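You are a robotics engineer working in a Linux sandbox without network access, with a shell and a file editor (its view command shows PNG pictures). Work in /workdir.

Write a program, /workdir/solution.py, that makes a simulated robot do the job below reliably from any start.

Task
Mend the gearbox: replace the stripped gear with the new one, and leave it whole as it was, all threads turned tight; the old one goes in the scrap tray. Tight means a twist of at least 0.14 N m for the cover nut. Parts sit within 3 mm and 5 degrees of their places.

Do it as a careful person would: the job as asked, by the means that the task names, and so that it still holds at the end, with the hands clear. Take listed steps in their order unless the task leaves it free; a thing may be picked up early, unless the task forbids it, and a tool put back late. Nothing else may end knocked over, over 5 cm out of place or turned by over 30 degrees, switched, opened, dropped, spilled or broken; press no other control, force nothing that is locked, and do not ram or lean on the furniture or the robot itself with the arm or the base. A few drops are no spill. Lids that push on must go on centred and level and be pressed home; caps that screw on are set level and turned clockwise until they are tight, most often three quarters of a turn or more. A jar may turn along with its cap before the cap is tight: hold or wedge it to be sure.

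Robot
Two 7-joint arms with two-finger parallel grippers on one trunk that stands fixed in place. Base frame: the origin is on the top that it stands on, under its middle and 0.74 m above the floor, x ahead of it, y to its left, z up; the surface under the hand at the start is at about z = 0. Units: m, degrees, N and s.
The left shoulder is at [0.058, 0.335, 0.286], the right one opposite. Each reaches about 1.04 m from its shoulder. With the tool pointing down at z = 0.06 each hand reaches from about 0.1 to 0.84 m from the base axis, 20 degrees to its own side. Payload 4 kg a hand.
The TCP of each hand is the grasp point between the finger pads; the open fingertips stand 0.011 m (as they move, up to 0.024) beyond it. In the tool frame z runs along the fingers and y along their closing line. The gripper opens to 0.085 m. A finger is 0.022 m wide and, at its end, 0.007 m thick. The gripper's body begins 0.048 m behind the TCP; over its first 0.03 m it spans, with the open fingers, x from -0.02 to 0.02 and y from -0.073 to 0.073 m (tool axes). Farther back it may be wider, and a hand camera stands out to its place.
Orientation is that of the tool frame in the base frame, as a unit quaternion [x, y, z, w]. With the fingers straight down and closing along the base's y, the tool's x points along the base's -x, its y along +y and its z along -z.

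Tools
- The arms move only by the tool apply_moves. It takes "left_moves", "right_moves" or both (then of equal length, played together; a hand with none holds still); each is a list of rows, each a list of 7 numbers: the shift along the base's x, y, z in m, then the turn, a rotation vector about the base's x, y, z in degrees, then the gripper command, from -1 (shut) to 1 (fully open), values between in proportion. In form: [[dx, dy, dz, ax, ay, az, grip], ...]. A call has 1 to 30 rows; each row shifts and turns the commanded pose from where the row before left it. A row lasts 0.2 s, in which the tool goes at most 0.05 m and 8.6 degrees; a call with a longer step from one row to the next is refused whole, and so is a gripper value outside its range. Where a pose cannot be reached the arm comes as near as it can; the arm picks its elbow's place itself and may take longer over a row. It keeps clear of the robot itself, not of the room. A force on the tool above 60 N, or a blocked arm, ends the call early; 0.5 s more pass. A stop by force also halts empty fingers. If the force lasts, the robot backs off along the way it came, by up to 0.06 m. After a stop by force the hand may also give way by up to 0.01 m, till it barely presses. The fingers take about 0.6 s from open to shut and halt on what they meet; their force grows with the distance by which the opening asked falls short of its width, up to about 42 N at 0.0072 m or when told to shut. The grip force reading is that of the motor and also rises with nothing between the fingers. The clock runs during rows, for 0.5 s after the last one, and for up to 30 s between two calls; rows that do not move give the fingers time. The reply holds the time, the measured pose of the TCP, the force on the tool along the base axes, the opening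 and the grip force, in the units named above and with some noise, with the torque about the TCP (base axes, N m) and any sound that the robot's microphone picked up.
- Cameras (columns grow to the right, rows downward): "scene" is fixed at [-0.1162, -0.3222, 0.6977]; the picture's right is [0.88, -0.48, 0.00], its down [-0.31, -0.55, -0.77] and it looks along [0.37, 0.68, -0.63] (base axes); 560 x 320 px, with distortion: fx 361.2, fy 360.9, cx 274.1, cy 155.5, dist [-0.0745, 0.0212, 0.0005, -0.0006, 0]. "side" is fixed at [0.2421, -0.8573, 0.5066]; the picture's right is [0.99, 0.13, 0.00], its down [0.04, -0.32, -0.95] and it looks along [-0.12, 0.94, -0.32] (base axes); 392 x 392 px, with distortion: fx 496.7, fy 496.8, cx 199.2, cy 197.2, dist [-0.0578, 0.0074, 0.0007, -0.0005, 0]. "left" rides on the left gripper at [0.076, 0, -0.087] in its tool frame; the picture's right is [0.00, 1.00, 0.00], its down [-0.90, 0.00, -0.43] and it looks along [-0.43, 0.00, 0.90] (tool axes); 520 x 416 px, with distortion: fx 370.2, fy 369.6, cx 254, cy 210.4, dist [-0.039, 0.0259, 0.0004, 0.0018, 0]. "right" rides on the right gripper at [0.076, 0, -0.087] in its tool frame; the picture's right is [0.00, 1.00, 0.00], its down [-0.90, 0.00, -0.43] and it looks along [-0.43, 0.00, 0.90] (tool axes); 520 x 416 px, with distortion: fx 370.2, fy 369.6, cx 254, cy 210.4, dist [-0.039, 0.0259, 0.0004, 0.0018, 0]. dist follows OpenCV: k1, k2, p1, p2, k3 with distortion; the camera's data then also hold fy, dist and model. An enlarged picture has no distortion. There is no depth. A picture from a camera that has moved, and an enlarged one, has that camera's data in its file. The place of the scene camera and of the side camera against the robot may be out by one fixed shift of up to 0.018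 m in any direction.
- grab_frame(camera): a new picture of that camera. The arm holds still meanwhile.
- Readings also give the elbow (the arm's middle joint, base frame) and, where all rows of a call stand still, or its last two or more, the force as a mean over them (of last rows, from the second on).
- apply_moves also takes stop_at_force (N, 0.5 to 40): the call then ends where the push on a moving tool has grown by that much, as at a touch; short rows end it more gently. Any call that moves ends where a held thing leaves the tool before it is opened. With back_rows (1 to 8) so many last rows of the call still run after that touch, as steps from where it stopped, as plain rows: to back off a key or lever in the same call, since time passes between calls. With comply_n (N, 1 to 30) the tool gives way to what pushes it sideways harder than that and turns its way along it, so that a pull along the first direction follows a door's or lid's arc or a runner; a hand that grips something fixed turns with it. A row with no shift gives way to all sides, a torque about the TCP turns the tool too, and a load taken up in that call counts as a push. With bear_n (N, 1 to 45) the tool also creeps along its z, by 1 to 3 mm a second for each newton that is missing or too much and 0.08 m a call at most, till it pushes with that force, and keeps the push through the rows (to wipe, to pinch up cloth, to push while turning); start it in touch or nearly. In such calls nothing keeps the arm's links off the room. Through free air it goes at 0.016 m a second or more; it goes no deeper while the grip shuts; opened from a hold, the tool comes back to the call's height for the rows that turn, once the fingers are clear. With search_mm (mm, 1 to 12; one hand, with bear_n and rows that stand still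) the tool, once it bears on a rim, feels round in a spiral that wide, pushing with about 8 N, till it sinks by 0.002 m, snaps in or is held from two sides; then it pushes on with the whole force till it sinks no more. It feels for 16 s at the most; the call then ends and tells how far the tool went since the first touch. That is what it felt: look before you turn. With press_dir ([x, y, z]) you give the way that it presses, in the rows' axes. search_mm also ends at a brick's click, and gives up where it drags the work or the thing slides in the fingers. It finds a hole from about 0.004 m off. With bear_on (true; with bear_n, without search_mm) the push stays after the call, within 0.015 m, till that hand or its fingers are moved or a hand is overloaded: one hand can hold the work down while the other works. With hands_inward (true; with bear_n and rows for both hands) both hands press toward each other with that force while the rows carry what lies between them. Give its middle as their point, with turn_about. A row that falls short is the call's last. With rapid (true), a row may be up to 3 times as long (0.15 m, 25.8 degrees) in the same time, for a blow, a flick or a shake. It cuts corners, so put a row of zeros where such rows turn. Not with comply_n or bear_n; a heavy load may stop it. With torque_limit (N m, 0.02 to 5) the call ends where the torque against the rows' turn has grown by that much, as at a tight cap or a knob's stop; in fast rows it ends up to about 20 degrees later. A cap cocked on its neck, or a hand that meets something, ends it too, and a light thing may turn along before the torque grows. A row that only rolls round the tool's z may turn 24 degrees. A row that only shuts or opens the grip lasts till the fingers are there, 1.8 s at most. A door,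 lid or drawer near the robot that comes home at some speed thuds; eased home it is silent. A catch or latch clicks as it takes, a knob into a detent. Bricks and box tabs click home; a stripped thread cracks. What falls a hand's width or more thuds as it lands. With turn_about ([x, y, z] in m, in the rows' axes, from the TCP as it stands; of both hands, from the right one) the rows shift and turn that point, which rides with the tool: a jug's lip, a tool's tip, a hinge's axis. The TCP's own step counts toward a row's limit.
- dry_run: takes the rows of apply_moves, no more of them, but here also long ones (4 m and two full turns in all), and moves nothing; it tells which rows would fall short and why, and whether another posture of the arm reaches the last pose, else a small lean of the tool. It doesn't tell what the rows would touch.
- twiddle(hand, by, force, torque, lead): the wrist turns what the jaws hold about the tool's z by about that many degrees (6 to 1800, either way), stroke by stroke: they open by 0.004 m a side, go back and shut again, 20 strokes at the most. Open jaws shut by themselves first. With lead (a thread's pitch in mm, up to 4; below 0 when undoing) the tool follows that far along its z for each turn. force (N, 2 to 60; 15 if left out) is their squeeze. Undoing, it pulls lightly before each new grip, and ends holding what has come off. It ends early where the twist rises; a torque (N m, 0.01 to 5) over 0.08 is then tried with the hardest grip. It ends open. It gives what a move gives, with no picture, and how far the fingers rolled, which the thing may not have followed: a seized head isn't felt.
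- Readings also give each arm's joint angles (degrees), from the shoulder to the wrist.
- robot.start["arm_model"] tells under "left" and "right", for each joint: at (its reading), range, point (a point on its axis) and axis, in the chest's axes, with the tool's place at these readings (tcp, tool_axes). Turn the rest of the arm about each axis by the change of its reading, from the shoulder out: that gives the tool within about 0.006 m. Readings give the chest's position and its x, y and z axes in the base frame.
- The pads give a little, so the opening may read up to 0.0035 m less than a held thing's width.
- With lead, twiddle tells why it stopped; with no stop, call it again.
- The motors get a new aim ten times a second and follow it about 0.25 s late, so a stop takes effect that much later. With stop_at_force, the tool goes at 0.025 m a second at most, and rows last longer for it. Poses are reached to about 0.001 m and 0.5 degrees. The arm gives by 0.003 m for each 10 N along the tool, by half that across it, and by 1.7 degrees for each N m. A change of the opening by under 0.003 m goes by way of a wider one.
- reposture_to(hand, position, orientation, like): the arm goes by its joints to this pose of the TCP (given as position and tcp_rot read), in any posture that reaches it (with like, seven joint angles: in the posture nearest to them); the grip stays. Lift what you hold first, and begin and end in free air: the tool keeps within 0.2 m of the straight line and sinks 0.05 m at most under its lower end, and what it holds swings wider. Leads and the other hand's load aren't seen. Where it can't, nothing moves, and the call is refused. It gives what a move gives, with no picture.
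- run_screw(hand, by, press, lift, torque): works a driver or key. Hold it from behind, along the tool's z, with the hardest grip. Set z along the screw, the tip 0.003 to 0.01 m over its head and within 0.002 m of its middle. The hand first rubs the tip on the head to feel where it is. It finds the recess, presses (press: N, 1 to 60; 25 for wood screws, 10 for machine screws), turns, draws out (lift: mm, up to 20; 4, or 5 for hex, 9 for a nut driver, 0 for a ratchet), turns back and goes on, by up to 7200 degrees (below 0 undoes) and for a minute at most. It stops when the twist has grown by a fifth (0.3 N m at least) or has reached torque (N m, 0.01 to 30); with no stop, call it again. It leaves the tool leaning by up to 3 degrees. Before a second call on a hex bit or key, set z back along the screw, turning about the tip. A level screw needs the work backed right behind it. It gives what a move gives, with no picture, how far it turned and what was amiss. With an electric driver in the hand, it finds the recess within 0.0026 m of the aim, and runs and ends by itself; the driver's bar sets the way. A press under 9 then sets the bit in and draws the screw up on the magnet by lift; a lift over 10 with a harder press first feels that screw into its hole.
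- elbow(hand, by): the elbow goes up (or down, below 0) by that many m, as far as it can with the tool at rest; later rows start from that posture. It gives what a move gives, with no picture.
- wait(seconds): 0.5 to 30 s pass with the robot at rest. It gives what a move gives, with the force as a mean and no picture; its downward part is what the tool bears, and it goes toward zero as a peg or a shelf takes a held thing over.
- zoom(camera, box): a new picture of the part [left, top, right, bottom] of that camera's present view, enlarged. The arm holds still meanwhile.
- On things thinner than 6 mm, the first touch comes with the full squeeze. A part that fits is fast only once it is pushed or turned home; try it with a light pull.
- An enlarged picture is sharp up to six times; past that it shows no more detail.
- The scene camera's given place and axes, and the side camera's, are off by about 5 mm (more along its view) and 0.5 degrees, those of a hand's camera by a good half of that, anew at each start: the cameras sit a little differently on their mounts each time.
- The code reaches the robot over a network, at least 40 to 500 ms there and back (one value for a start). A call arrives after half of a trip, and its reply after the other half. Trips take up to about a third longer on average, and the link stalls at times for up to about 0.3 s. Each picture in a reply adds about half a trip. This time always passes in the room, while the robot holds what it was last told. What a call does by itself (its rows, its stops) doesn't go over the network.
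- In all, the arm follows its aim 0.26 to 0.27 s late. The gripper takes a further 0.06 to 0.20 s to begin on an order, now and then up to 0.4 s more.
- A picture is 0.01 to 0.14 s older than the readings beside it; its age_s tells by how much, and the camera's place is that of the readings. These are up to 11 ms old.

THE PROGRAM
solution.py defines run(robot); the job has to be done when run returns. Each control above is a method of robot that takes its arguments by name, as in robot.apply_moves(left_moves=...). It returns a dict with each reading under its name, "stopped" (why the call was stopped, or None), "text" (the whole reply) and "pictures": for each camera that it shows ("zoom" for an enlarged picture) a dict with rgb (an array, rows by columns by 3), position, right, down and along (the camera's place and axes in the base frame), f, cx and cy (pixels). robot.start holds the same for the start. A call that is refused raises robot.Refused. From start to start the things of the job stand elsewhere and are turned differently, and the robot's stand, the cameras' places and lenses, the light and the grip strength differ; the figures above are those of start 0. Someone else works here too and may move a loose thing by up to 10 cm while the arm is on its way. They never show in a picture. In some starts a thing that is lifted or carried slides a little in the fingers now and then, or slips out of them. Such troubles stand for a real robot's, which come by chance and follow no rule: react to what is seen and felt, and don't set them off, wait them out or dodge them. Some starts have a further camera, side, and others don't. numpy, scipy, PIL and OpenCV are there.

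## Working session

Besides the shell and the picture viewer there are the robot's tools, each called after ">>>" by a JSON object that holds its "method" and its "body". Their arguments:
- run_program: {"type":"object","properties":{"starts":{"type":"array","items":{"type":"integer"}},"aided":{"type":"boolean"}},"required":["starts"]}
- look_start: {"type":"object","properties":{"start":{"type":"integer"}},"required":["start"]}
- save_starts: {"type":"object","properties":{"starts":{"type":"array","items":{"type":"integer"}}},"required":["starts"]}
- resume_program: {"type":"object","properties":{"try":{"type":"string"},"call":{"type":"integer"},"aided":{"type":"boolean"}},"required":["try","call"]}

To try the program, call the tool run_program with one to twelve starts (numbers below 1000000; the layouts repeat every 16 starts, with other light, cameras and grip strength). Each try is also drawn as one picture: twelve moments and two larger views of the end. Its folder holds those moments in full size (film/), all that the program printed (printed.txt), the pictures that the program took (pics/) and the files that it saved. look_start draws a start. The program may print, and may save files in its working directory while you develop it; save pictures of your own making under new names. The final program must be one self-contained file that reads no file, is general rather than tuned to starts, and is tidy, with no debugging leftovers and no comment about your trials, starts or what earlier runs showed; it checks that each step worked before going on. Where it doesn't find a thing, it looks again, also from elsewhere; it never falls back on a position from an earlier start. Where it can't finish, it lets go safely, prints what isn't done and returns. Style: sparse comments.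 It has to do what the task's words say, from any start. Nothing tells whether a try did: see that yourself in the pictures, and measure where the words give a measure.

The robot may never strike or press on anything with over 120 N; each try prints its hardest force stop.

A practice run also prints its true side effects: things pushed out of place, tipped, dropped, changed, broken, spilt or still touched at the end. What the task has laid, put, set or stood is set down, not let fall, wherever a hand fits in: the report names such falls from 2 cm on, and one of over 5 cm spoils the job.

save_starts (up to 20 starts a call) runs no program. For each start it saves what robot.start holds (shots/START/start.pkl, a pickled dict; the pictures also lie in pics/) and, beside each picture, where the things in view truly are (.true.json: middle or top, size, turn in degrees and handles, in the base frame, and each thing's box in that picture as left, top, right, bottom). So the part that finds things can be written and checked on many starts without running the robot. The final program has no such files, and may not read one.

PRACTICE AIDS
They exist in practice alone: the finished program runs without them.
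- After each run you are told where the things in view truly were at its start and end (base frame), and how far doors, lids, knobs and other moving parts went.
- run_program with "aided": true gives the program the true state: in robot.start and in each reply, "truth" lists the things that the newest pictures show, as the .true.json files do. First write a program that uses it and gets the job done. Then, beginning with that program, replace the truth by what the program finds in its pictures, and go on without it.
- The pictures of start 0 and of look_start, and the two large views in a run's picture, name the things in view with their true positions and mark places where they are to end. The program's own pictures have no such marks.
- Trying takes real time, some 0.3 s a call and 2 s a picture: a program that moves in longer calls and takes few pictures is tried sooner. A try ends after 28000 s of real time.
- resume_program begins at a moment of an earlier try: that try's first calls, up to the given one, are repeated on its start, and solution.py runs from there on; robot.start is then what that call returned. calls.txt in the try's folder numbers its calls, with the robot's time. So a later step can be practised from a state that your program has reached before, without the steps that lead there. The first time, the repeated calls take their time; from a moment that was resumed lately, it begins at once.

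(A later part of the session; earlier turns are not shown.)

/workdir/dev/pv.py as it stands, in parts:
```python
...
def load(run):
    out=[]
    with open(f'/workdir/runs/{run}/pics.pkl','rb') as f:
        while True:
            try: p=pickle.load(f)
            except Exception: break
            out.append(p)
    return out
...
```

View /workdir/tmp/a.png

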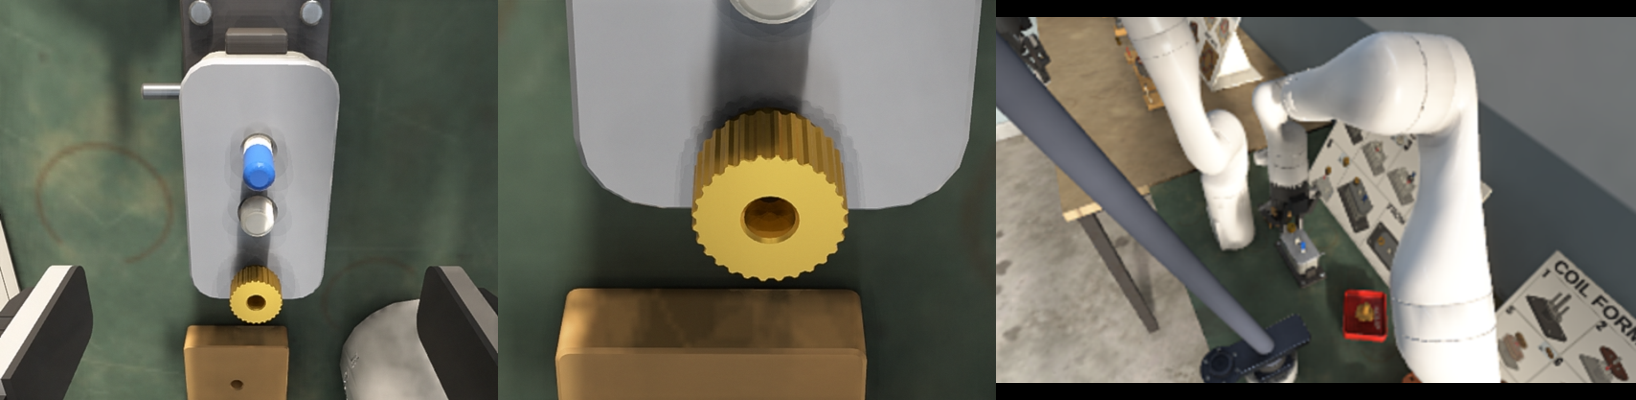

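>>> {"method": "run_program", "body": {"starts": [160,161,162,163,164,165,166,167,168,169,170,171]}}

```text
start 160: the program ran to its end; ended at 805 s after 371 calls; force stops 0; side effects: none; picture: runs/073_start160/film.png
truly, at the start (base frame, m): new gear middle [0.262, 0.419, 0.024], turned -95.0 degrees; clutch spindle middle [0.16, 0.173, 0.057], turned -90.0 degrees; gear cover middle [0.16, 0.19, 0.058], turned -90.0 degrees; cover nut middle [0.16, 0.228, 0.069], turned -90.0 degrees; stripped gear middle [0.16, 0.197, 0.046], turned -90.0 degrees; scrap tray top [0.177, 0.039, 0.004], turned -106.0 degrees; gearbox leaflet middle [0.391, 0.153, 0.133], turned -90.0 degrees; scrap tray middle [0.177, 0.039, 0.013], turned -106.0 degrees; former cheek middle [0.213, -0.192, 0.02], turned -88.0 degrees; gear block middle [0.17, 0.335, 0.009], turned -90.0 degrees
truly, at the end (base frame, m): new gear middle [0.16, 0.197, 0.046], turned -81.0 degrees; clutch spindle middle [0.16, 0.173, 0.057], turned -90.0 degrees; gear cover middle [0.16, 0.19, 0.058], turned -90.0 degrees; cover nut middle [0.16, 0.228, 0.069], turned -28.0 degrees; stripped gear middle [0.178, 0.04, 0.028], turned -90.0 degrees; scrap tray top [0.177, 0.039, 0.004], turned -106.0 degrees; gear block middle [0.17, 0.335, 0.009], turned -90.0 degrees; scrap tray middle [0.177, 0.039, 0.013], turned -106.0 degrees; gearbox leaflet middle [0.391, 0.153, 0.133], turned -90.0 degrees; former cheek middle [0.125, -0.192, 0.02], turned -90.0 degrees; former cheek middle [0.213, -0.192, 0.02], turned -88.0 degrees; cheek rest middle [0.125, -0.192, 0.009], turned -90.0 degrees; former cheek middle [0.037, -0.192, 0.02], turned -92.0 degrees
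The nut is tightened with 0.21 N m.
The gearbox is mended.

start 161: the program ran to its end; ended at 764 s after 383 calls; force stops 0; side effects: none; picture: runs/073_start161/film.png
truly, at the start (base frame, m): new gear middle [0.239, 0.323, 0.024], turned 78.0 degrees; clutch spindle middle [0.16, 0.173, 0.057], turned -90.0 degrees; gear cover middle [0.16, 0.19, 0.058], turned -90.0 degrees; cover nut middle [0.16, 0.228, 0.069], turned -90.0 degrees; stripped gear middle [0.16, 0.197, 0.046], turned -90.0 degrees; gearbox leaflet middle [0.39, 0.182, 0.133], turned -89.0 degrees; former cheek middle [0.213, -0.192, 0.02], turned -88.0 degrees; gear block middle [0.17, 0.335, 0.009], turned -90.0 degrees; former cheek middle [0.125, -0.192, 0.02], turned -90.0 degrees; coil former leaflet middle [0.384, -0.36, 0.133], turned -90.0 degrees
truly, at the end (base frame, m): new gear middle [0.16, 0.197, 0.046], turned 99.0 degrees; clutch spindle middle [0.16, 0.173, 0.057], turned -89.0 degrees; gear cover middle [0.16, 0.19, 0.058], turned -90.0 degrees; cover nut middle [0.16, 0.228, 0.069], turned 33.0 degrees; stripped gear middle [0.011, 0.18, 0.028], turned -90.0 degrees; scrap tray top [0.011, 0.18, 0.004], turned 171.0 degrees; gear block middle [0.17, 0.335, 0.009], turned -90.0 degrees; scrap tray middle [0.011, 0.18, 0.013], turned 171.0 degrees; gearbox leaflet middle [0.39, 0.182, 0.133], turned -89.0 degrees; former cheek middle [0.125, -0.192, 0.02], turned -90.0 degrees; former cheek middle [0.213, -0.192, 0.02], turned -88.0 degrees; cheek rest middle [0.125, -0.192, 0.009], turned -90.0 degrees; former cheek middle [0.037, -0.192, 0.02], turned -92.0 degrees
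The nut is tightened with 0.21 N m.
The gearbox is mended.

start 162: the program ran to its end; ended at 679 s after 374 calls; force stops 0; side effects: none; picture: runs/073_start162/film.png
truly, at the start (base frame, m): new gear middle [0.241, 0.186, 0.024], turned 70.0 degrees; clutch spindle middle [0.16, 0.173, 0.057], turned -90.0 degrees; gear cover middle [0.16, 0.19, 0.058], turned -90.0 degrees; cover nut middle [0.16, 0.228, 0.069], turned -90.0 degrees; stripped gear middle [0.16, 0.197, 0.046], turned -90.0 degrees; scrap tray top [0.044, 0.172, 0.004], turned -12.0 degrees; gearbox leaflet middle [0.391, 0.178, 0.133], turned -90.0 degrees; former cheek middle [0.213, -0.192, 0.02], turned -88.0 degrees; former cheek middle [0.125, -0.192, 0.02], turned -90.0 degrees; coil former leaflet middle [0.384, -0.36, 0.133], turned -90.0 degrees; cheek rest middle [0.125, -0.192, 0.009], turned -90.0 degrees; gear block middle [0.17, 0.335, 0.009], turned -90.0 degrees
truly, at the end (base frame, m): new gear middle [0.16, 0.197, 0.046], turned 71.0 degrees; clutch spindle middle [0.16, 0.173, 0.057], turned -90.0 degrees; gear cover middle [0.159, 0.191, 0.058], turned -90.0 degrees; cover nut middle [0.16, 0.228, 0.069], turned 34.0 degrees; stripped gear middle [0.044, 0.173, 0.028], turned -90.0 degrees; scrap tray top [0.044, 0.172, 0.004], turned -12.0 degrees; scrap tray middle [0.044, 0.172, 0.013], turned -12.0 degrees; gear block middle [0.17, 0.335, 0.009], turned -90.0 degrees; gearbox leaflet middle [0.391, 0.178, 0.133], turned -90.0 degrees; former cheek middle [0.125, -0.192, 0.02], turned -90.0 degrees; former cheek middle [0.213, -0.192, 0.02], turned -88.0 degrees; cheek rest middle [0.125, -0.192, 0.009], turned -90.0 degrees
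The nut is tightened with 0.21 N m.
The gearbox is mended.

start 163: the program ran to its end; ended at 1052 s after 486 calls; force stops 0; side effects: none; picture: runs/073_start163/film.png
truly, at the start (base frame, m): new gear middle [0.237, 0.304, 0.024], turned 177.0 degrees; clutch spindle middle [0.16, 0.173, 0.057], turned -90.0 degrees; gear cover middle [0.16, 0.19, 0.058], turned -90.0 degrees; cover nut middle [0.16, 0.228, 0.069], turned -90.0 degrees; stripped gear middle [0.16, 0.197, 0.046], turned -90.0 degrees; scrap tray top [0.141, 0.032, 0.004], turned -103.0 degrees; gearbox leaflet middle [0.384, 0.193, 0.133], turned -89.0 degrees; scrap tray middle [0.141, 0.032, 0.013], turned -103.0 degrees; gear block middle [0.17, 0.335, 0.009], turned -90.0 degrees; former cheek middle [0.213, -0.192, 0.02], turned -88.0 degrees
truly, at the end (base frame, m): new gear middle [0.16, 0.197, 0.046], turned -178.0 degrees; clutch spindle middle [0.16, 0.172, 0.057], turned -83.0 degrees; gear cover middle [0.159, 0.19, 0.058], turned -90.0 degrees; cover nut middle [0.16, 0.228, 0.069], turned -28.0 degrees; stripped gear middle [0.142, 0.031, 0.028], turned -87.0 degrees; scrap tray top [0.141, 0.032, 0.004], turned -103.0 degrees; gear block middle [0.17, 0.335, 0.009], turned -90.0 degrees; gearbox leaflet middle [0.384, 0.193, 0.133], turned -89.0 degrees; scrap tray middle [0.141, 0.032, 0.013], turned -103.0 degrees; former cheek middle [0.125, -0.192, 0.02], turned -90.0 degrees; former cheek middle [0.213, -0.192, 0.02], turned -88.0 degrees; cheek rest middle [0.125, -0.192, 0.009], turned -90.0 degrees
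The nut is tightened with 0.19 N m.
The gearbox is mended.

start 164: the program ran to its end; ended at 681 s after 392 calls; force stops 0; side effects: none; picture: runs/073_start164/film.png
truly, at the start (base frame, m): new gear middle [0.05, 0.146, 0.024], turned -16.0 degrees; clutch spindle middle [0.16, 0.173, 0.057], turned -90.0 degrees; gear cover middle [0.16, 0.19, 0.058], turned -90.0 degrees; cover nut middle [0.16, 0.228, 0.069], turned -90.0 degrees; scrap tray top [0.123, 0.037, 0.004], turned -91.0 degrees; gearbox leaflet middle [0.36, 0.206, 0.133], turned -85.0 degrees; scrap tray middle [0.123, 0.037, 0.013], turned -91.0 degrees; former cheek middle [0.213, -0.192, 0.02], turned -88.0 degrees
truly, at the end (base frame, m): new gear middle [0.16, 0.197, 0.046], turned -17.0 degrees; clutch spindle middle [0.16, 0.173, 0.057], turned -90.0 degrees; gear cover middle [0.16, 0.19, 0.058], turned -90.0 degrees; cover nut middle [0.16, 0.228, 0.069], turned 27.0 degrees; stripped gear middle [0.123, 0.037, 0.028], turned -90.0 degrees; scrap tray top [0.123, 0.037, 0.004], turned -91.0 degrees; gearbox leaflet middle [0.36, 0.206, 0.133], turned -85.0 degrees; gear block middle [0.17, 0.335, 0.009], turned -90.0 degrees; scrap tray middle [0.123, 0.037, 0.013], turned -91.0 degrees; former cheek middle [0.213, -0.192, 0.02], turned -88.0 degrees; cheek rest middle [0.125, -0.192, 0.009], turned -90.0 degrees; former cheek middle [0.037, -0.192, 0.02], turned -92.0 degrees
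The nut is tightened with 0.19 N m.
The gearbox is mended.

start 165: the program ran to its end; ended at 2369 s after 1662 calls; force stops 0; side effects: none; picture: runs/073_start165/film.png
truly, at the start (base frame, m): new gear middle [0.229, 0.102, 0.024], turned -15.0 degrees; clutch spindle middle [0.16, 0.223, 0.057], turned -90.0 degrees; gear cover middle [0.16, 0.24, 0.058], turned -90.0 degrees; cover nut middle [0.16, 0.278, 0.069], turned -90.0 degrees; stripped gear middle [0.16, 0.247, 0.046], turned -90.0 degrees; scrap tray top [0.071, 0.169, 0.004], turned -8.0 degrees; gearbox leaflet middle [0.385, 0.264, 0.133], turned -88.0 degrees; coil former leaflet middle [0.384, -0.31, 0.133], turned -90.0 degrees; former cheek middle [0.125, -0.142, 0.02], turned -90.0 degrees; cheek rest middle [0.125, -0.142, 0.009], turned -90.0 degrees
truly, at the end (base frame, m): new gear middle [0.16, 0.247, 0.046], turned -15.0 degrees; clutch spindle middle [0.16, 0.223, 0.057], turned -90.0 degrees; gear cover middle [0.16, 0.24, 0.058], turned -90.0 degrees; cover nut middle [0.16, 0.278, 0.069], turned -28.0 degrees; stripped gear middle [0.072, 0.17, 0.028], turned -102.0 degrees; scrap tray top [0.071, 0.169, 0.004], turned -8.0 degrees; scrap tray middle [0.071, 0.169, 0.013], turned -8.0 degrees; gear block middle [0.17, 0.385, 0.009], turned -90.0 degrees; gearbox leaflet middle [0.385, 0.264, 0.133], turned -88.0 degrees; former cheek middle [0.125, -0.142, 0.02], turned -90.0 degrees; cheek rest middle [0.125, -0.142, 0.009], turned -90.0 degrees; former cheek middle [0.037, -0.142, 0.02], turned -92.0 degrees
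The fingers met something beside the nut.
The hand was stopped on its way.
The fingers met something beside the nut.
The hand was stopped on its way.
The fingers met something beside the nut.
The fingers met something beside the nut.
The nut is out of reach.
The fingers met something beside the nut.
The fingers met something beside the nut.
The fingers met something beside the nut.
The nut is out of reach.
The nut is tightened with 0.17 N m.
The gearbox is mended.

start 166: the program ran to its end; ended at 724 s after 365 calls; force stops 0; side effects: none; picture: runs/073_start166/film.png
truly, at the start (base frame, m): new gear middle [0.249, 0.389, 0.024], turned -141.0 degrees; clutch spindle middle [0.16, 0.173, 0.057], turned -90.0 degrees; gear cover middle [0.16, 0.19, 0.058], turned -90.0 degrees; cover nut middle [0.16, 0.228, 0.069], turned -90.0 degrees; stripped gear middle [0.16, 0.197, 0.046], turned -90.0 degrees; scrap tray top [0.209, 0.003, 0.004], turned -124.0 degrees; gearbox leaflet middle [0.389, 0.204, 0.133], turned -90.0 degrees; scrap tray middle [0.209, 0.003, 0.013], turned -124.0 degrees; former cheek middle [0.213, -0.192, 0.02], turned -88.0 degrees; gear block middle [0.17, 0.335, 0.009], turned -90.0 degrees; former cheek middle [0.125, -0.192, 0.02], turned -90.0 degrees; coil former leaflet middle [0.384, -0.36, 0.133], turned -90.0 degrees; cheek rest middle [0.125, -0.192, 0.009], turned -90.0 degrees
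truly, at the end (base frame, m): new gear middle [0.16, 0.197, 0.046], turned -157.0 degrees; clutch spindle middle [0.16, 0.172, 0.057], turned -135.0 degrees; gear cover middle [0.16, 0.19, 0.058], turned -90.0 degrees; cover nut middle [0.16, 0.228, 0.069], turned 34.0 degrees; stripped gear middle [0.21, 0.003, 0.028], turned -91.0 degrees; scrap tray top [0.209, 0.003, 0.004], turned -124.0 degrees; gear block middle [0.17, 0.335, 0.009], turned -90.0 degrees; gearbox leaflet middle [0.389, 0.204, 0.133], turned -90.0 degrees; scrap tray middle [0.209, 0.003, 0.013], turned -124.0 degrees; former cheek middle [0.125, -0.192, 0.02], turned -90.0 degrees; former cheek middle [0.213, -0.192, 0.02], turned -88.0 degrees; cheek rest middle [0.125, -0.192, 0.009], turned -90.0 degrees
The nut is tightened with 0.18 N m.
The gearbox is mended.

start 167: the program ran to its end; ended at 707 s after 446 calls; force stops 0; side effects: none; picture: runs/073_start167/film.png
truly, at the start (base frame, m): new gear middle [0.085, 0.101, 0.024], turned -32.0 degrees; clutch spindle middle [0.16, 0.173, 0.057], turned -90.0 degrees; gear cover middle [0.16, 0.19, 0.058], turned -90.0 degrees; cover nut middle [0.16, 0.228, 0.069], turned -90.0 degrees; stripped gear middle [0.16, 0.197, 0.046], turned -90.0 degrees; scrap tray top [0.168, -0.001, 0.004], turned -79.0 degrees; gearbox leaflet middle [0.379, 0.157, 0.133], turned -90.0 degrees; scrap tray middle [0.168, -0.001, 0.013], turned -79.0 degrees; former cheek middle [0.213, -0.192, 0.02], turned -88.0 degrees; former cheek middle [0.125, -0.192, 0.02], turned -90.0 degrees; cheek rest middle [0.125, -0.192, 0.009], turned -90.0 degrees; gear block middle [0.17, 0.335, 0.009], turned -90.0 degrees; coil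 former leaflet middle [0.384, -0.36, 0.133], turned -90.0 degrees
truly, at the end (base frame, m): new gear middle [0.16, 0.197, 0.046], turned -27.0 degrees; clutch spindle middle [0.16, 0.173, 0.057], turned -90.0 degrees; gear cover middle [0.159, 0.19, 0.058], turned -91.0 degrees; cover nut middle [0.16, 0.228, 0.069], turned 36.0 degrees; stripped gear middle [0.168, 0.003, 0.028], turned -90.0 degrees; scrap tray top [0.168, -0.001, 0.004], turned -79.0 degrees; gearbox leaflet middle [0.379, 0.157, 0.133], turned -90.0 degrees; gear block middle [0.17, 0.335, 0.009], turned -90.0 degrees; scrap tray middle [0.168, -0.001, 0.013], turned -79.0 degrees; former cheek middle [0.125, -0.192, 0.02], turned -90.0 degrees; former cheek middle [0.213, -0.192, 0.02], turned -88.0 degrees; cheek rest middle [0.125, -0.192, 0.009], turned -90.0 degrees; former cheek middle [0.037, -0.192, 0.02], turned -92.0 degrees
The nut is tightened with 0.24 N m.
The gearbox is mended.

start 168: the program ran to its end; ended at 874 s after 547 calls; force stops 0; side effects: none; picture: runs/073_start168/film.png
truly, at the start (base frame, m): new gear middle [0.242, 0.301, 0.024], turned -83.0 degrees; clutch spindle middle [0.16, 0.173, 0.057], turned -90.0 degrees; gear cover middle [0.16, 0.19, 0.058], turned -90.0 degrees; cover nut middle [0.16, 0.228, 0.069], turned -90.0 degrees; scrap tray top [0.175, 0.06, 0.004], turned 11.0 degrees; gearbox leaflet middle [0.384, 0.19, 0.133], turned -90.0 degrees; scrap tray middle [0.175, 0.06, 0.013], turned 11.0 degrees; former cheek middle [0.213, -0.192, 0.02], turned -88.0 degrees; gear block middle [0.17, 0.335, 0.009], turned -90.0 degrees
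truly, at the end (base frame, m): new gear middle [0.16, 0.197, 0.046], turned -50.0 degrees; clutch spindle middle [0.16, 0.172, 0.057], turned -89.0 degrees; gear cover middle [0.16, 0.189, 0.058], turned -90.0 degrees; cover nut middle [0.16, 0.228, 0.069], turned -29.0 degrees; stripped gear middle [0.175, 0.062, 0.028], turned -90.0 degrees; scrap tray top [0.175, 0.06, 0.004], turned 11.0 degrees; scrap tray middle [0.175, 0.06, 0.013], turned 11.0 degrees; gearbox leaflet middle [0.384, 0.19, 0.133], turned -90.0 degrees; former cheek middle [0.213, -0.192, 0.02], turned -88.0 degrees; former cheek middle [0.125, -0.192, 0.02], turned -90.0 degrees; cheek rest middle [0.125, -0.192, 0.009], turned -90.0 degrees; gear block middle [0.17, 0.335, 0.009], turned -90.0 degrees; former cheek middle [0.037, -0.192, 0.02], turned -92.0 degrees
No hold on the nut.
The nut is not where it was.
The nut is tightened with 0.18 N m.
The gearbox is mended.

start 169: the program ran to its end; ended at 724 s after 387 calls; force stops 0; side effects: none; picture: runs/073_start169/film.png
truly, at the start (base frame, m): new gear middle [0.041, 0.111, 0.024], turned -163.0 degrees; clutch spindle middle [0.16, 0.173, 0.057], turned -90.0 degrees; gear cover middle [0.16, 0.19, 0.058], turned -90.0 degrees; cover nut middle [0.16, 0.228, 0.069], turned -90.0 degrees; stripped gear middle [0.16, 0.197, 0.046], turned -90.0 degrees; scrap tray top [0.14, 0.022, 0.004], turned -74.0 degrees; gearbox leaflet middle [0.36, 0.202, 0.133], turned -92.0 degrees; scrap tray middle [0.14, 0.022, 0.013], turned -74.0 degrees; former cheek middle [0.213, -0.192, 0.02], turned -88.0 degrees
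truly, at the end (base frame, m): new gear middle [0.16, 0.197, 0.046], turned -127.0 degrees; clutch spindle middle [0.16, 0.172, 0.057], turned -89.0 degrees; gear cover middle [0.159, 0.19, 0.058], turned -90.0 degrees; cover nut middle [0.16, 0.228, 0.069], turned -32.0 degrees; stripped gear middle [0.14, 0.023, 0.028], turned -90.0 degrees; scrap tray top [0.14, 0.022, 0.004], turned -74.0 degrees; gearbox leaflet middle [0.36, 0.202, 0.133], turned -92.0 degrees; gear block middle [0.17, 0.335, 0.009], turned -90.0 degrees; scrap tray middle [0.14, 0.022, 0.013], turned -74.0 degrees; former cheek middle [0.125, -0.192, 0.02], turned -90.0 degrees; former cheek middle [0.213, -0.192, 0.02], turned -88.0 degrees; cheek rest middle [0.125, -0.192, 0.009], turned -90.0 degrees; former cheek middle [0.037, -0.192, 0.02], turned -92.0 degrees
The nut is tightened with 0.22 N m.
The gearbox is mended.

start 170: the program ran to its end; ended at 744 s after 373 calls; force stops 0; side effects: none; picture: runs/073_start170/film.png
truly, at the start (base frame, m): new gear middle [0.065, 0.218, 0.024], turned -33.0 degrees; clutch spindle middle [0.16, 0.173, 0.057], turned -90.0 degrees; gear cover middle [0.16, 0.19, 0.058], turned -90.0 degrees; cover nut middle [0.16, 0.228, 0.069], turned -90.0 degrees; stripped gear middle [0.16, 0.197, 0.046], turned -90.0 degrees; scrap tray top [0.126, 0.012, 0.004], turned -117.0 degrees; gearbox leaflet middle [0.356, 0.119, 0.133], turned -91.0 degrees; scrap tray middle [0.126, 0.012, 0.013], turned -117.0 degrees; former cheek middle [0.213, -0.192, 0.02], turned -88.0 degrees; gear block middle [0.17, 0.335, 0.009], turned -90.0 degrees
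truly, at the end (base frame, m): new gear middle [0.16, 0.197, 0.046], turned -62.0 degrees; clutch spindle middle [0.16, 0.172, 0.057], turned -89.0 degrees; gear cover middle [0.159, 0.19, 0.058], turned -90.0 degrees; cover nut middle [0.16, 0.228, 0.069], turned 39.0 degrees; stripped gear middle [0.126, 0.011, 0.028], turned -45.0 degrees; scrap tray top [0.126, 0.012, 0.004], turned -117.0 degrees; gearbox leaflet middle [0.356, 0.119, 0.133], turned -91.0 degrees; gear block middle [0.17, 0.335, 0.009], turned -90.0 degrees; scrap tray middle [0.126, 0.012, 0.013], turned -117.0 degrees; former cheek middle [0.125, -0.192, 0.02], turned -90.0 degrees; former cheek middle [0.213, -0.192, 0.02], turned -88.0 degrees; cheek rest middle [0.125, -0.192, 0.009], turned -90.0 degrees; former cheek middle [0.037, -0.192, 0.02], turned -92.0 degrees
The nut is tightened with 0.17 N m.
The gearbox is mended.

start 171: the program ran to its end; ended at 768 s after 419 calls; force stops 0; side effects: none; picture: runs/073_start171/film.png
truly, at the start (base frame, m): new gear middle [0.081, 0.05, 0.024], turned -161.0 degrees; clutch spindle middle [0.16, 0.173, 0.057], turned -90.0 degrees; gear cover middle [0.16, 0.19, 0.058], turned -90.0 degrees; cover nut middle [0.16, 0.228, 0.069], turned -90.0 degrees; stripped gear middle [0.16, 0.197, 0.046], turned -90.0 degrees; scrap tray top [0.196, 0.071, 0.004], turned -80.0 degrees; gearbox leaflet middle [0.362, 0.207, 0.133], turned -89.0 degrees; scrap tray middle [0.196, 0.071, 0.013], turned -80.0 degrees; former cheek middle [0.213, -0.192, 0.02], turned -88.0 degrees; gear block middle [0.17, 0.335, 0.009], turned -90.0 degrees; cheek rest middle [0.125, -0.192, 0.009], turned -90.0 degrees; coil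 former leaflet middle [0.384, -0.36, 0.133], turned -90.0 degrees
truly, at the end (base frame, m): new gear middle [0.16, 0.197, 0.046], turned -118.0 degrees; clutch spindle middle [0.16, 0.173, 0.057], turned -150.0 degrees; gear cover middle [0.16, 0.19, 0.058], turned -90.0 degrees; cover nut middle [0.16, 0.228, 0.069], turned -25.0 degrees; stripped gear middle [0.196, 0.072, 0.028], turned -90.0 degrees; scrap tray top [0.196, 0.071, 0.004], turned -80.0 degrees; gearbox leaflet middle [0.362, 0.207, 0.133], turned -89.0 degrees; scrap tray middle [0.196, 0.071, 0.013], turned -80.0 degrees; gear block middle [0.17, 0.335, 0.009], turned -90.0 degrees; former cheek middle [0.213, -0.192, 0.02], turned -88.0 degrees; cheek rest middle [0.125, -0.192, 0.009], turned -90.0 degrees; former cheek middle [0.037, -0.192, 0.02], turned -92.0 degrees
The nut is tightened with 0.23 N m.
The gearbox is mended.
```

```bash
cd /workdir; cmp solution.py tmp/clean_v4.py && echo same; grep -n '#' solution.py | cut -c1-150; grep -n '"""' solution.py | wc -l; grep -n "print(" solution.py | cut -c1-150
```

```text
same
31:# Geometry
107:# Models of the things and of the hand
121:    contact: float  # height on the part
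122:    depth: float  # of the fingertips beyond that
123:    span: tuple  # the heights between which the pads can bear
124:    leeway: float = 0.0  # and how far along the part's length, either way
132:    seat: tuple = (0, 0, 0)  # in the gearbox's axes
133:    entry: float = 0.0  # how far it is guided into its seat
134:    rests: tuple = (0,)  # tilts at which it lies still
209:SPINDLE_PARK = (*NUT.seat[:2], 0.001)  # in the stud's hole of the cover, which keeps it upright
210:NUT_OFFSET = 0.002  # from the middle of the pads; it keeps the wrist off the left arm's column
212:AHEAD = 0.48  # the arm stays short of the wall behind the bench
213:LEAST_BEND = 0.08  # a straighter wrist flips over and swings the elbow about
291:# Motion
459:# Pictures
774:        # The nut on its head differs only by the faint edge of its collar.
817:            # It may rest askew on something low.
867:# The job
871:HEADROOM = 0.055  # over the bench; below it the hand feels its way
876:UPRIGHT, MOST_PIVOT = 27, 112  # slants of a part in the fingers: fit to be put in, fit to be turned upright
907:        self.tracks = {}  # of things that creep over the bench: place, time and velocity
908:        self.unmoved = None  # was missed, and then found where it had been
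909:        self.upset = False  # the tray may have been struck since the old gear went in
911:    # Finding a way
1037:    # Finding things
1108:                # The white gear scores low in the pale housing, and the nut looks much the same on its head.
1278:    # Picking up
1421:                # It is merely hidden from here.
1532:    # Putting down
1571:                # The nut rights itself from a good way off.
1722:    # The nut
1862:    # The course of the job
91
1850:        print(f"The nut is tightened with {twist:.2f} N m.")
1948:                print(f"{trouble}.".capitalize())
1974:        print("The gearbox is mended.")
1976:        print(f"Not finished: {reason}. Not in place: {', '.join(part.name for part in ORDER if part not in job.done)}.")
```

View /workdir/runs/073_start165/film.png

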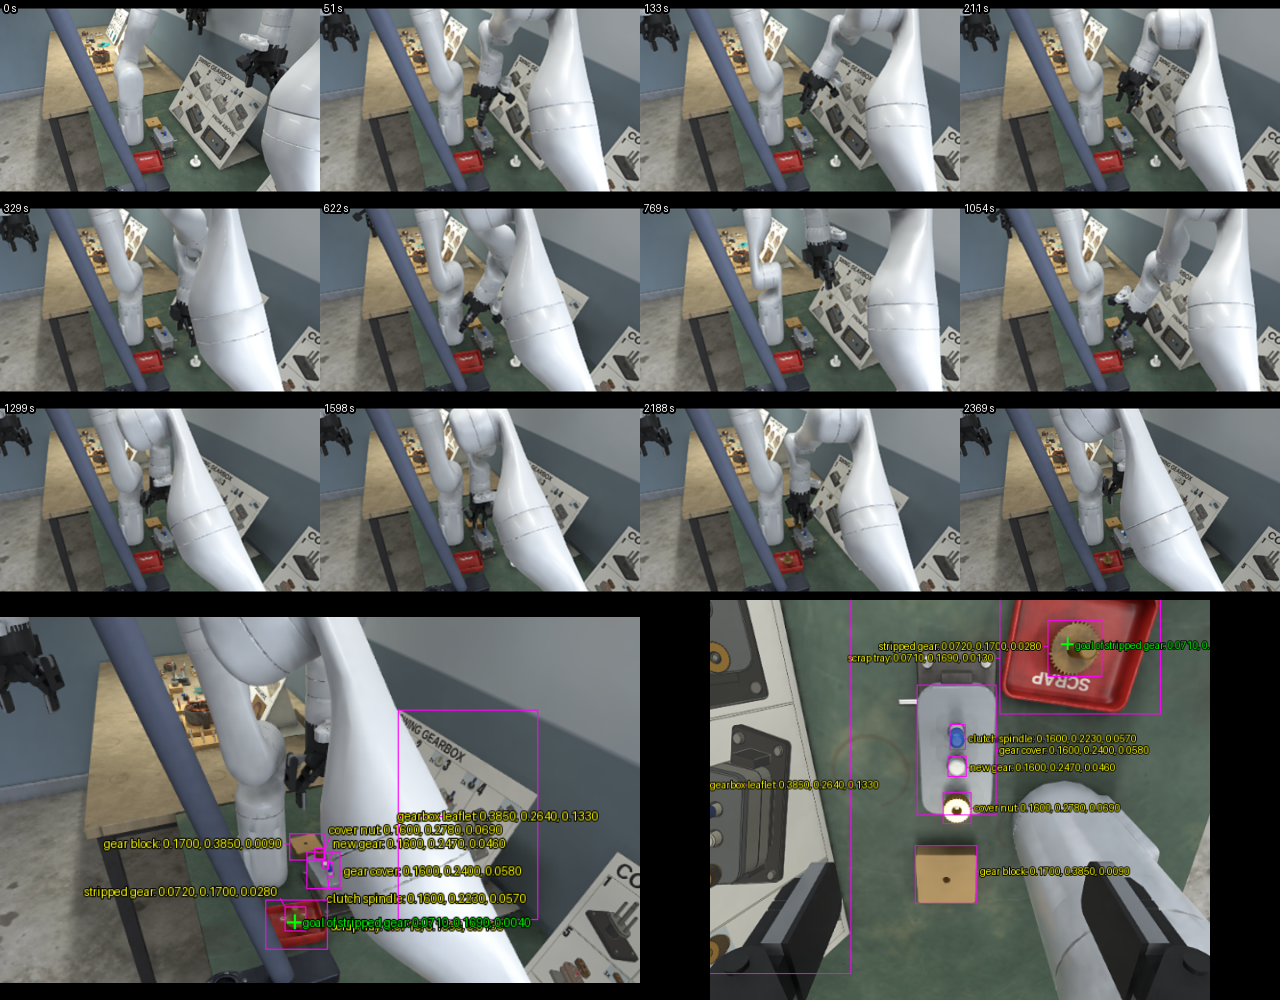

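```bash
cd /workdir; ls runs/073_start165/pics/*.png | wc -l; cat dev/pp.py; echo; cat dev/pq.py; sed -n 1278,1531p solution.py
```

```text
212
# pp.py run cols w from to : sheet of the pictures a (clean) try took
import sys, glob, json, cv2, numpy as np
exec(open('/workdir/dev/pv.py').read().split("if __name__")[0])
run,cols,w,a,b=sys.argv[1],*map(int,sys.argv[2:6])
fs=sorted(glob.glob(f'/workdir/runs/{run}/pics/*.png'),key=lambda f:int(f.split('/')[-1].split('_')[0]))
fs=[f for f in fs if a<=int(f.split('/')[-1].split('_')[0])<=b]
sheet([cv2.imread(f)[...,::-1] for f in fs],cols,w,labels=[f.split('/')[-1][:-4] for f in fs]); print(len(fs))

# pq.py run cols w n n n
import sys, glob, cv2
exec(open('/workdir/dev/pv.py').read().split("if __name__")[0])
ims=[];lab=[];run=None
for a in sys.argv[3:]:
    if '_' in a: run=a; continue
    f=glob.glob(f'/workdir/runs/{run}/pics/{int(a):03d}_*.png')[0]; ims.append(cv2.imread(f)[...,::-1]); lab.append(run[9:]+' '+a)
sheet(ims,int(sys.argv[1]),int(sys.argv[2]),labels=lab)
    # Picking up

    def grips(self, part):
        """Attitudes of the hand that close square across the part, with how awkward they are."""
        frame, now = self.places[part], self.arm.pose[3]
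        axis, standing = frame.R[:, 2], not 8 < frame.tilt < 172
        first = self.box.heading if standing else bearing(axis[1], axis[0])
        square = np.cross(axis, turn([0, 0, first])[:, 0] if abs(axis[2]) > 0.7 else -UP)
        square = frame.R[:, 1] if part is COVER else square / np.linalg.norm(square)
        for angle in np.arange(0, 360, 180 if part is COVER else 15 if abs(axis[2]) > 0.5 else 7.5):
            closing = turn(axis * angle) @ square
            yaw, roll = (bearing(-closing[0], closing[1]) + 290) % 360 - 290, -math.degrees(math.asin(closing[2]))
            if abs(roll) > 31:
                continue
            for lean in straight_lean(frame, yaw, roll) + np.arange(-25, 26, 12.5) if frame.tilt < 8 else LEANS:
                cost = awkwardness(part, frame, yaw, lean, roll) + abs(roll) / 60 + (abs(yaw - now) + abs(yaw + 240) / 2) / 2000
                cost += 0.4 * (part is COVER and abs(wrap(yaw - frame.heading)) > 90)
                cost += sum(p is part and abs(yaw - y) < 25 and abs(lean - l) < 15 for p, y, l in self.failed_grips)
                yield cost, (yaw, lean, roll)

    @staticmethod
    def grip_pose(frame, hold, angles, offset=0.0):
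        pad = [offset, 0, tip_reach(hold.width) - hold.depth]
        return np.r_[frame(hold.contact * UP) - attitude(*angles) @ pad, angles]

    @staticmethod
    def grip_shifts(frame, hold, angles):
        """Shifts of the hand that leave enough of the part between the pads, with how much worse they hold."""
        R, aside = attitude(*angles), 0.007 + 0.65 * hold.leeway
        shifts = np.array([[x, 0, -z] for x in np.linspace(-aside, aside, 5) for z in (0, 0.002, 0.0035, 0.0055, 0.009)])
        line = np.linspace([-hold.leeway, 0, hold.span[0]], [hold.leeway, 0, hold.span[1]], 40)
        local = (line - hold.contact * UP) @ frame.R.T @ R - shifts[:, None]
        between = (np.abs(local[..., 0]) < 0.0085) & (local[..., 2] < hold.depth - 0.0032)
        length = between.mean(1) * distance(line[0], line[-1])
        cost = 0.1 * shifts.any(1) + 0.15 * np.abs(shifts[:, 0]) / aside + 0.5 * np.maximum(0, 1 - length / 0.01)
        return shifts[length > 0.003] @ R.T, cost[length > 0.003]

    def approaches(self, part, ground):
        """Holds that leave the hand room, the best first, each with a pose over the part and the one in which to close."""
        frame, options = self.places[part], []
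        for rank, usual in enumerate(part.holds):
            around, holds = self.terrain(part, usual.width), (usual, replace(usual, opening=usual.width + 0.005))
            hands = [np.vstack([hand_points(hold.opening), hand_points(hold.width)]) for hold in holds]
            for cost, angles in self.grips(part):
                pose, (shifts, flaws) = self.grip_pose(frame, usual, angles), self.grip_shifts(frame, usual, angles)
                costs = np.array([np.where(self.admits(around, pose, hand, shifts), flaws, np.inf) for hand in hands])
                costs += [[cost + 0.4 * rank], [cost + 0.4 * rank + 0.25]]
                if np.isfinite(costs).any():
                    narrow, k = np.unravel_index(costs.argmin(), costs.shape)
                    options.append((costs.min(), holds[narrow], pose + np.r_[shifts[k], 0, 0, 0], around))
        for _, hold, pose, around in sorted(options, key=lambda option: option[0]):
            opened = hand_points(hold.opening)
            hover = pose - np.r_[0.03 * attitude(*pose[3:])[:, 2], 0, 0, 0]
            hover += RISE * np.clip(0.006 - ground.gap(Frame.of_hand(hover)(opened), 0.004), 0, 0.04)
            if self.admits(around, pose, opened, np.linspace(0, hover[:3] - pose[:3], 8)).all():
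                yield hold, hover, pose

    def approach(self, part):
        ground = self.terrain()
        for self.hold, hover, pose in islice(self.approaches(part, ground), 40):
            self.spread(self.hold.opening, ground)
            try:
                if self.go(hover, [pose], ground):
                    return hover, pose
            except Trouble:
                self.failed_grips.append((part, *pose[3:5]))
                raise
        creeping = part in self.tracks
        self.miss(part)
        if not creeping and self.drag(part):
            raise Trouble(f"the {part.name} had to be drawn into the open")
        raise NoWay(f"the {part.name} is out of reach")

    def ways_out(self, part, ground):
        """Shifts over the bench that bring the part to where it can be gripped, the best first, with their costs."""
        frame, hold = self.places[part], part.holds[0]
        shifts = block((-0.14, 0.14), (-0.21, 0.21), (0, 0), 0.007)
        ways = frame(part.corners) + np.linspace(0, shifts, 25)[:, :, None]
        blocked, length = ground.under(ways, 0) > TRAY_FLOOR + 0.001, np.linalg.norm(shifts, axis=1)
        cost = 10 * (blocked.any(0) & ~blocked[0]).mean(-1) + 4 * length + 2 * (length < 0.012)
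        cost += sum((ground.under(ways[-1], margin) > TRAY_FLOOR + 0.001).mean(-1) for margin in (0, 0.008, 0.016, 0.024))
        cost += 8 * np.maximum(0, 0.16 - np.linalg.norm((frame.p + shifts)[:, :2] - self.arm.left_base, axis=1))
        poses = [self.grip_pose(frame * Frame([along, 0, 0]), hold, angles) + (0.001 if part is COVER else 0.0055) * RISE
                 for _, angles in sorted(self.grips(part))[:24] for along in {0, 0.8 * hold.leeway, -0.8 * hold.leeway}]
        for opening in (hold.width + 0.006, hold.opening, hold.opening + 0.006, hold.opening + 0.012):
            tight, opened = np.flatnonzero(cost < cost.min() + 2), hand_points(opening)
            for pose in poses:
                tight = tight[~self.admits(ground, pose, opened, shifts[tight])]
            cost[tight] += 0.5
        return sorted(zip(cost, shifts), key=lambda way: way[0])

    def drag(self, part):
        """Draws a thing that lies too tight for a grip into the open, with the shut fingers pressed on it."""
        arm, frame, ground, whole = self.arm, self.places[part], self.terrain(part), self.terrain()
        if frame(part.corners)[:, 2].min() > 0.015:
            return False
        hand, leeway, options = hand_points(0.0), part.holds[0].leeway, []
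        for (cost, shift), along, *angles in product(self.ways_out(part, ground)[:40:3], {0, leeway, -leeway},
                                                     range(-270, -89, 30), (0, 15, -15, 30), (0, 20, -20)):
            point = frame(part.middle + [0.85 * along, 0, 0])
            point[2] = whole.under(point, 0.006)
            pose = np.r_[point - attitude(*angles)[:, 2] * tip_reach(0), angles]
            pose += RISE * (point[2] - Frame.of_hand(pose)(hand)[:, 2].min())
            share = (np.cumprod(self.admits(ground, pose, hand, np.linspace(0, shift, 13))).sum() - 1) / 12
            if share == 1 or share * np.linalg.norm(shift) > 0.03:
                cost += 8 * max(0.0, 0.17 - distance(Frame.of_hand(pose)(-0.15 * UP)[:2], arm.left_base))
                cost += 0.3 * strain(pose[4]) + abs(pose[5]) / 100 + 2 * abs(along) + 1.5 * (1 - share)
                options.append((cost, pose, share * shift))
        self.spread(0.0, whole)
        for _, pose, shift in sorted(options, key=lambda option: option[0])[:60]:
            if self.go(pose + 0.025 * RISE, [pose, pose + np.r_[shift, 0, 0, 0]], whole):
                arm.shift(-0.032 * UP, 0.003, stop_at_force=2)
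                arm.play([arm.row()] * 4 + [arm.row(shift / 25)] * 25, bear_n=4, comply_n=8, press_dir=[0, 0, -1])
                arm.shift(0.03 * UP)
                self.places[part] = Frame(shift) * frame
                if distance(frame.p[:2], self.places[TRAY].p[:2]) < TRAY.radius + part.radius:
                    self.missing.insert(0, TRAY)
                return True
        return False

    def take_hold(self, part, frame):
        """Notes the part as held; the pads have centred and squared it."""
        held = self.arm.frame.inverse() * frame
        R = turn([0, -bearing(held.R[0, 2], -held.R[2, 2]), 0]) @ DOWN
        if part is COVER and held.R[1, 1] < 0:
            R = R @ turn([0, 0, 180])
        self.load, self.grasp = part, Frame(held(self.hold.contact * UP) * [1, 0, 1] - self.hold.contact * R[:, 2], R)
        self.done.discard(part)
        self.parked.discard(part)
        self.tracks.pop(part, None)

    def pick(self, part):
        arm = self.arm
        for _ in range(4):
            self.make_room(self.places[part].p)
            if part in self.tracks:
                arm.wait(0.5)
            meeting = arm.time + 19
            planned = self.foresee(part, meeting)
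            hover, pose = self.approach(part)
            if not self.look_before(part, meeting):
                if part is not self.unmoved:
                    raise Trouble(f"the {part.name} is not where it was")
                # It is merely hidden from here.
                self.missing.remove(part)
            self.unmoved = None
            seen = self.foresee(part, self.arm.time + 4.5)
            off = np.linalg.norm(seen(part.corners) - planned(part.corners), axis=1).max()
            if off < (0.011 if part in self.tracks else 0.005):
                break
        else:
            self.miss(part)
            raise Trouble(f"the {part.name} keeps moving")
        hover = arm.pose_of(seen * planned.inverse() * Frame.of_hand(hover))
        arm.follow([hover])
        arm.settle(hover, 0.001)
        seen = self.foresee(part, self.arm.time + 2.6)
        pose = arm.pose_of(seen * planned.inverse() * Frame.of_hand(pose))
        if arm.follow([pose], 0.005, stop_at_force=4) and part not in self.tracks:
            arm.settle(pose)
        if distance(arm.frame.p, pose[:3]) < 0.0035:
            arm.grip(0.0)
            if abs(arm.width - self.hold.width) < 0.003:
                self.take_hold(part, seen)
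                self.check_grasp(lifted=False)
                if seen.p[2] > 0.03 or self.is_seated(part):
                    return self.draw(0.038)
                return self.ease_out()
            arm.grip(self.hold.opening)
        self.failed_grips.append((part, *pose[3:5]))
        arm.follow([hover], 0.01)
        if part in self.tracks:
            self.miss(part)
        raise Trouble(f"no hold on the {part.name}")

    def ease_out(self):
        """Lifts the load off the bench, and from under the gearbox's overhang."""
        self.draw(0.005)
        ground, body = self.terrain(), self.arm.frame(self.body())
        for shift in np.vstack([ring(radius, 0, 12) for radius in (0, 0.005, 0.01, 0.02, 0.03)]):
            if ground.gap(body + shift + 0.006 * UP, 0.004) > 0:
                self.arm.shift(shift + 0.005 * UP, 0.004, stop_at_force=5)
                break
        self.check_load()

    def lose_load(self, how):
        part, self.load = self.load, None
        self.places[part] = self.arm.frame * self.grasp
        self.miss(part)
        raise Trouble(f"the {part.name} {how}")

    def check_load(self):
        if self.load is not None and self.arm.width < self.hold.width - 0.004:
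            self.lose_load("has slipped out")

    def check_grasp(self, lifted=True):
        """Updates how the load sits in the fingers; false if that cannot be made out."""
        seen = self.sight.held(self.load, self.grasp, lifted)
        self.grasp = seen or self.grasp
        return seen is not None

    def draw(self, by):
        """Lifts the load clear; if it sticks, it is lowered and let go."""
        arm, top = self.arm, self.arm.pose[2] + by
        for options in ({"stop_at_force": 10}, {"stop_at_force": 15, "comply_n": 2}):
            arm.shift((top - arm.pose[2]) * UP, 0.004, **options)
            self.check_load()
            if arm.pose[2] > top - 0.003:
                return
            arm.play([arm.row()] * 5, comply_n=1)
        arm.shift((top - by - arm.pose[2]) * UP, 0.003, stop_at_force=3)
        arm.grip(self.hold.opening)
        self.lose_load("sticks")

    def pivot_path(self, wall, outward, tilt):
        """Poses of the hand, with the grasps that go with them, as the load comes upright with its foot against a wall."""
        slant, path = self.slant, []
        pad = self.grasp.inverse()((tip_reach(self.hold.width) - 0.008) * UP) * UP
        yaw = (bearing(outward[1], outward[0]) + 180 * (slant > 0) + 290) % 360 - 290
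        for share in np.linspace(0, 1, 15):
            lean = np.clip(slant - np.clip(slant, -tilt, tilt), -38, 45) * min(1, 1.6 * (1 - share))
            grasp = self.grasp * Frame(pad, turn([0, slant * share, 0])) * Frame(-pad)
            thing = Frame(R=attitude(yaw, lean)) * grasp
            path.append((np.r_[wall - outward * (thing(self.load.corners) @ outward).min() - thing.p * UP, yaw, lean, 0], grasp))
        return path

    def pivot(self):
        """Turns the load upright between the eased pads, by pushing its foot gently against the side of the housing."""
        arm, ground, hand = self.arm, self.terrain(), hand_points(self.hold.width)
        self.make_room(self.box(NUT.seat))
        for side, along, tilt in product((1, -1), (0.0, -0.02, 0.02), (50, 70)):
            outward = side * self.box.R[:, 1]
            poses, grasps = zip(*self.pivot_path(self.box([along, side * HOUSING_SIZE[1] / 2, 0.026]), outward, tilt))
            start = poses[0] + np.r_[0.012 * outward, 0, 0, 0]
            if all(self.admits(ground, pose, hand) for pose in poses) and self.go(start, poses[::7], ground):
                arm.shift(-0.018 * outward, 0.003, stop_at_force=1.5)
                arm.grip(self.hold.width - 0.0035)
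                arm.follow(poses[1:], 0.005, stop_at_force=22)
                arm.grip(0.0)
                self.grasp = grasps[-1]
                arm.shift(0.015 * outward, 0.004)
                self.check_load()
                return self.feel_grasp()

    def feel_grasp(self):
        """A touch of the bench tells how far down the load reaches, and a picture then tells the rest."""
        arm, part = self.arm, self.load
        self.bring(self.free_spots(), 0.025)
        arm.shift(-0.045 * UP, 0.0015, stop_at_force=2)
        self.check_load()
        self.grasp = Frame(-(arm.frame * self.grasp).p[2] * arm.frame.R[2]) * self.grasp
        self.grasp = self.sight.held_askew(part, self.grasp) or self.grasp
        arm.shift(0.02 * UP)
```

```bash
cd /workdir; cmp solution.py tmp/clean_v4.py && echo same; python3 - <<'E'
import glob,json
fs=sorted(glob.glob('runs/073_start165/pics/*.json'),key=lambda f:int(f.split('/')[-1].split('_')[0]))
print(' '.join(f.split('/')[-1][:-5] for f in fs[:70]))
print(json.load(open(fs[12])))
E
grep -n "twiddle" runs/073_start165/calls.txt | head; python3 dev/pp.py 073_start165 6 260 0 130
```

```text
same
000_left 000_scene 000_side 000_right 009_right 013_right 017_right 023_right 027_zoom 030_zoom 036_zoom 041_zoom 046_zoom 065_right 069_right 074_right 079_right 083_right 085_zoom 088_zoom 091_zoom 108_zoom 115_zoom 135_right 139_right 143_right 148_right 152_right 154_zoom 156_zoom 159_zoom 175_zoom 181_zoom 199_right 208_right 216_right 218_zoom 220_zoom 230_zoom 256_zoom 262_zoom 270_right 280_right 282_zoom 284_zoom 295_zoom 319_zoom 325_zoom 333_right 335_zoom 337_zoom 340_zoom 350_zoom 356_zoom 373_right 382_right 389_right 391_zoom 393_zoom 403_zoom 428_zoom 437_zoom 444_right 453_right 455_zoom 457_zoom 467_zoom 491_zoom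 496_zoom 510_right
{'position': [0.1593, 0.1601, 0.2252], 'right': [-1.0, -0.0015, -0.0063], 'down': [-0.0041, 0.9018, 0.4322], 'along': [0.0049, 0.4322, -0.9018], 'f': 631.6, 'cx': 262.3, 'cy': 208.5, 'age_s': 0.037}
23
```

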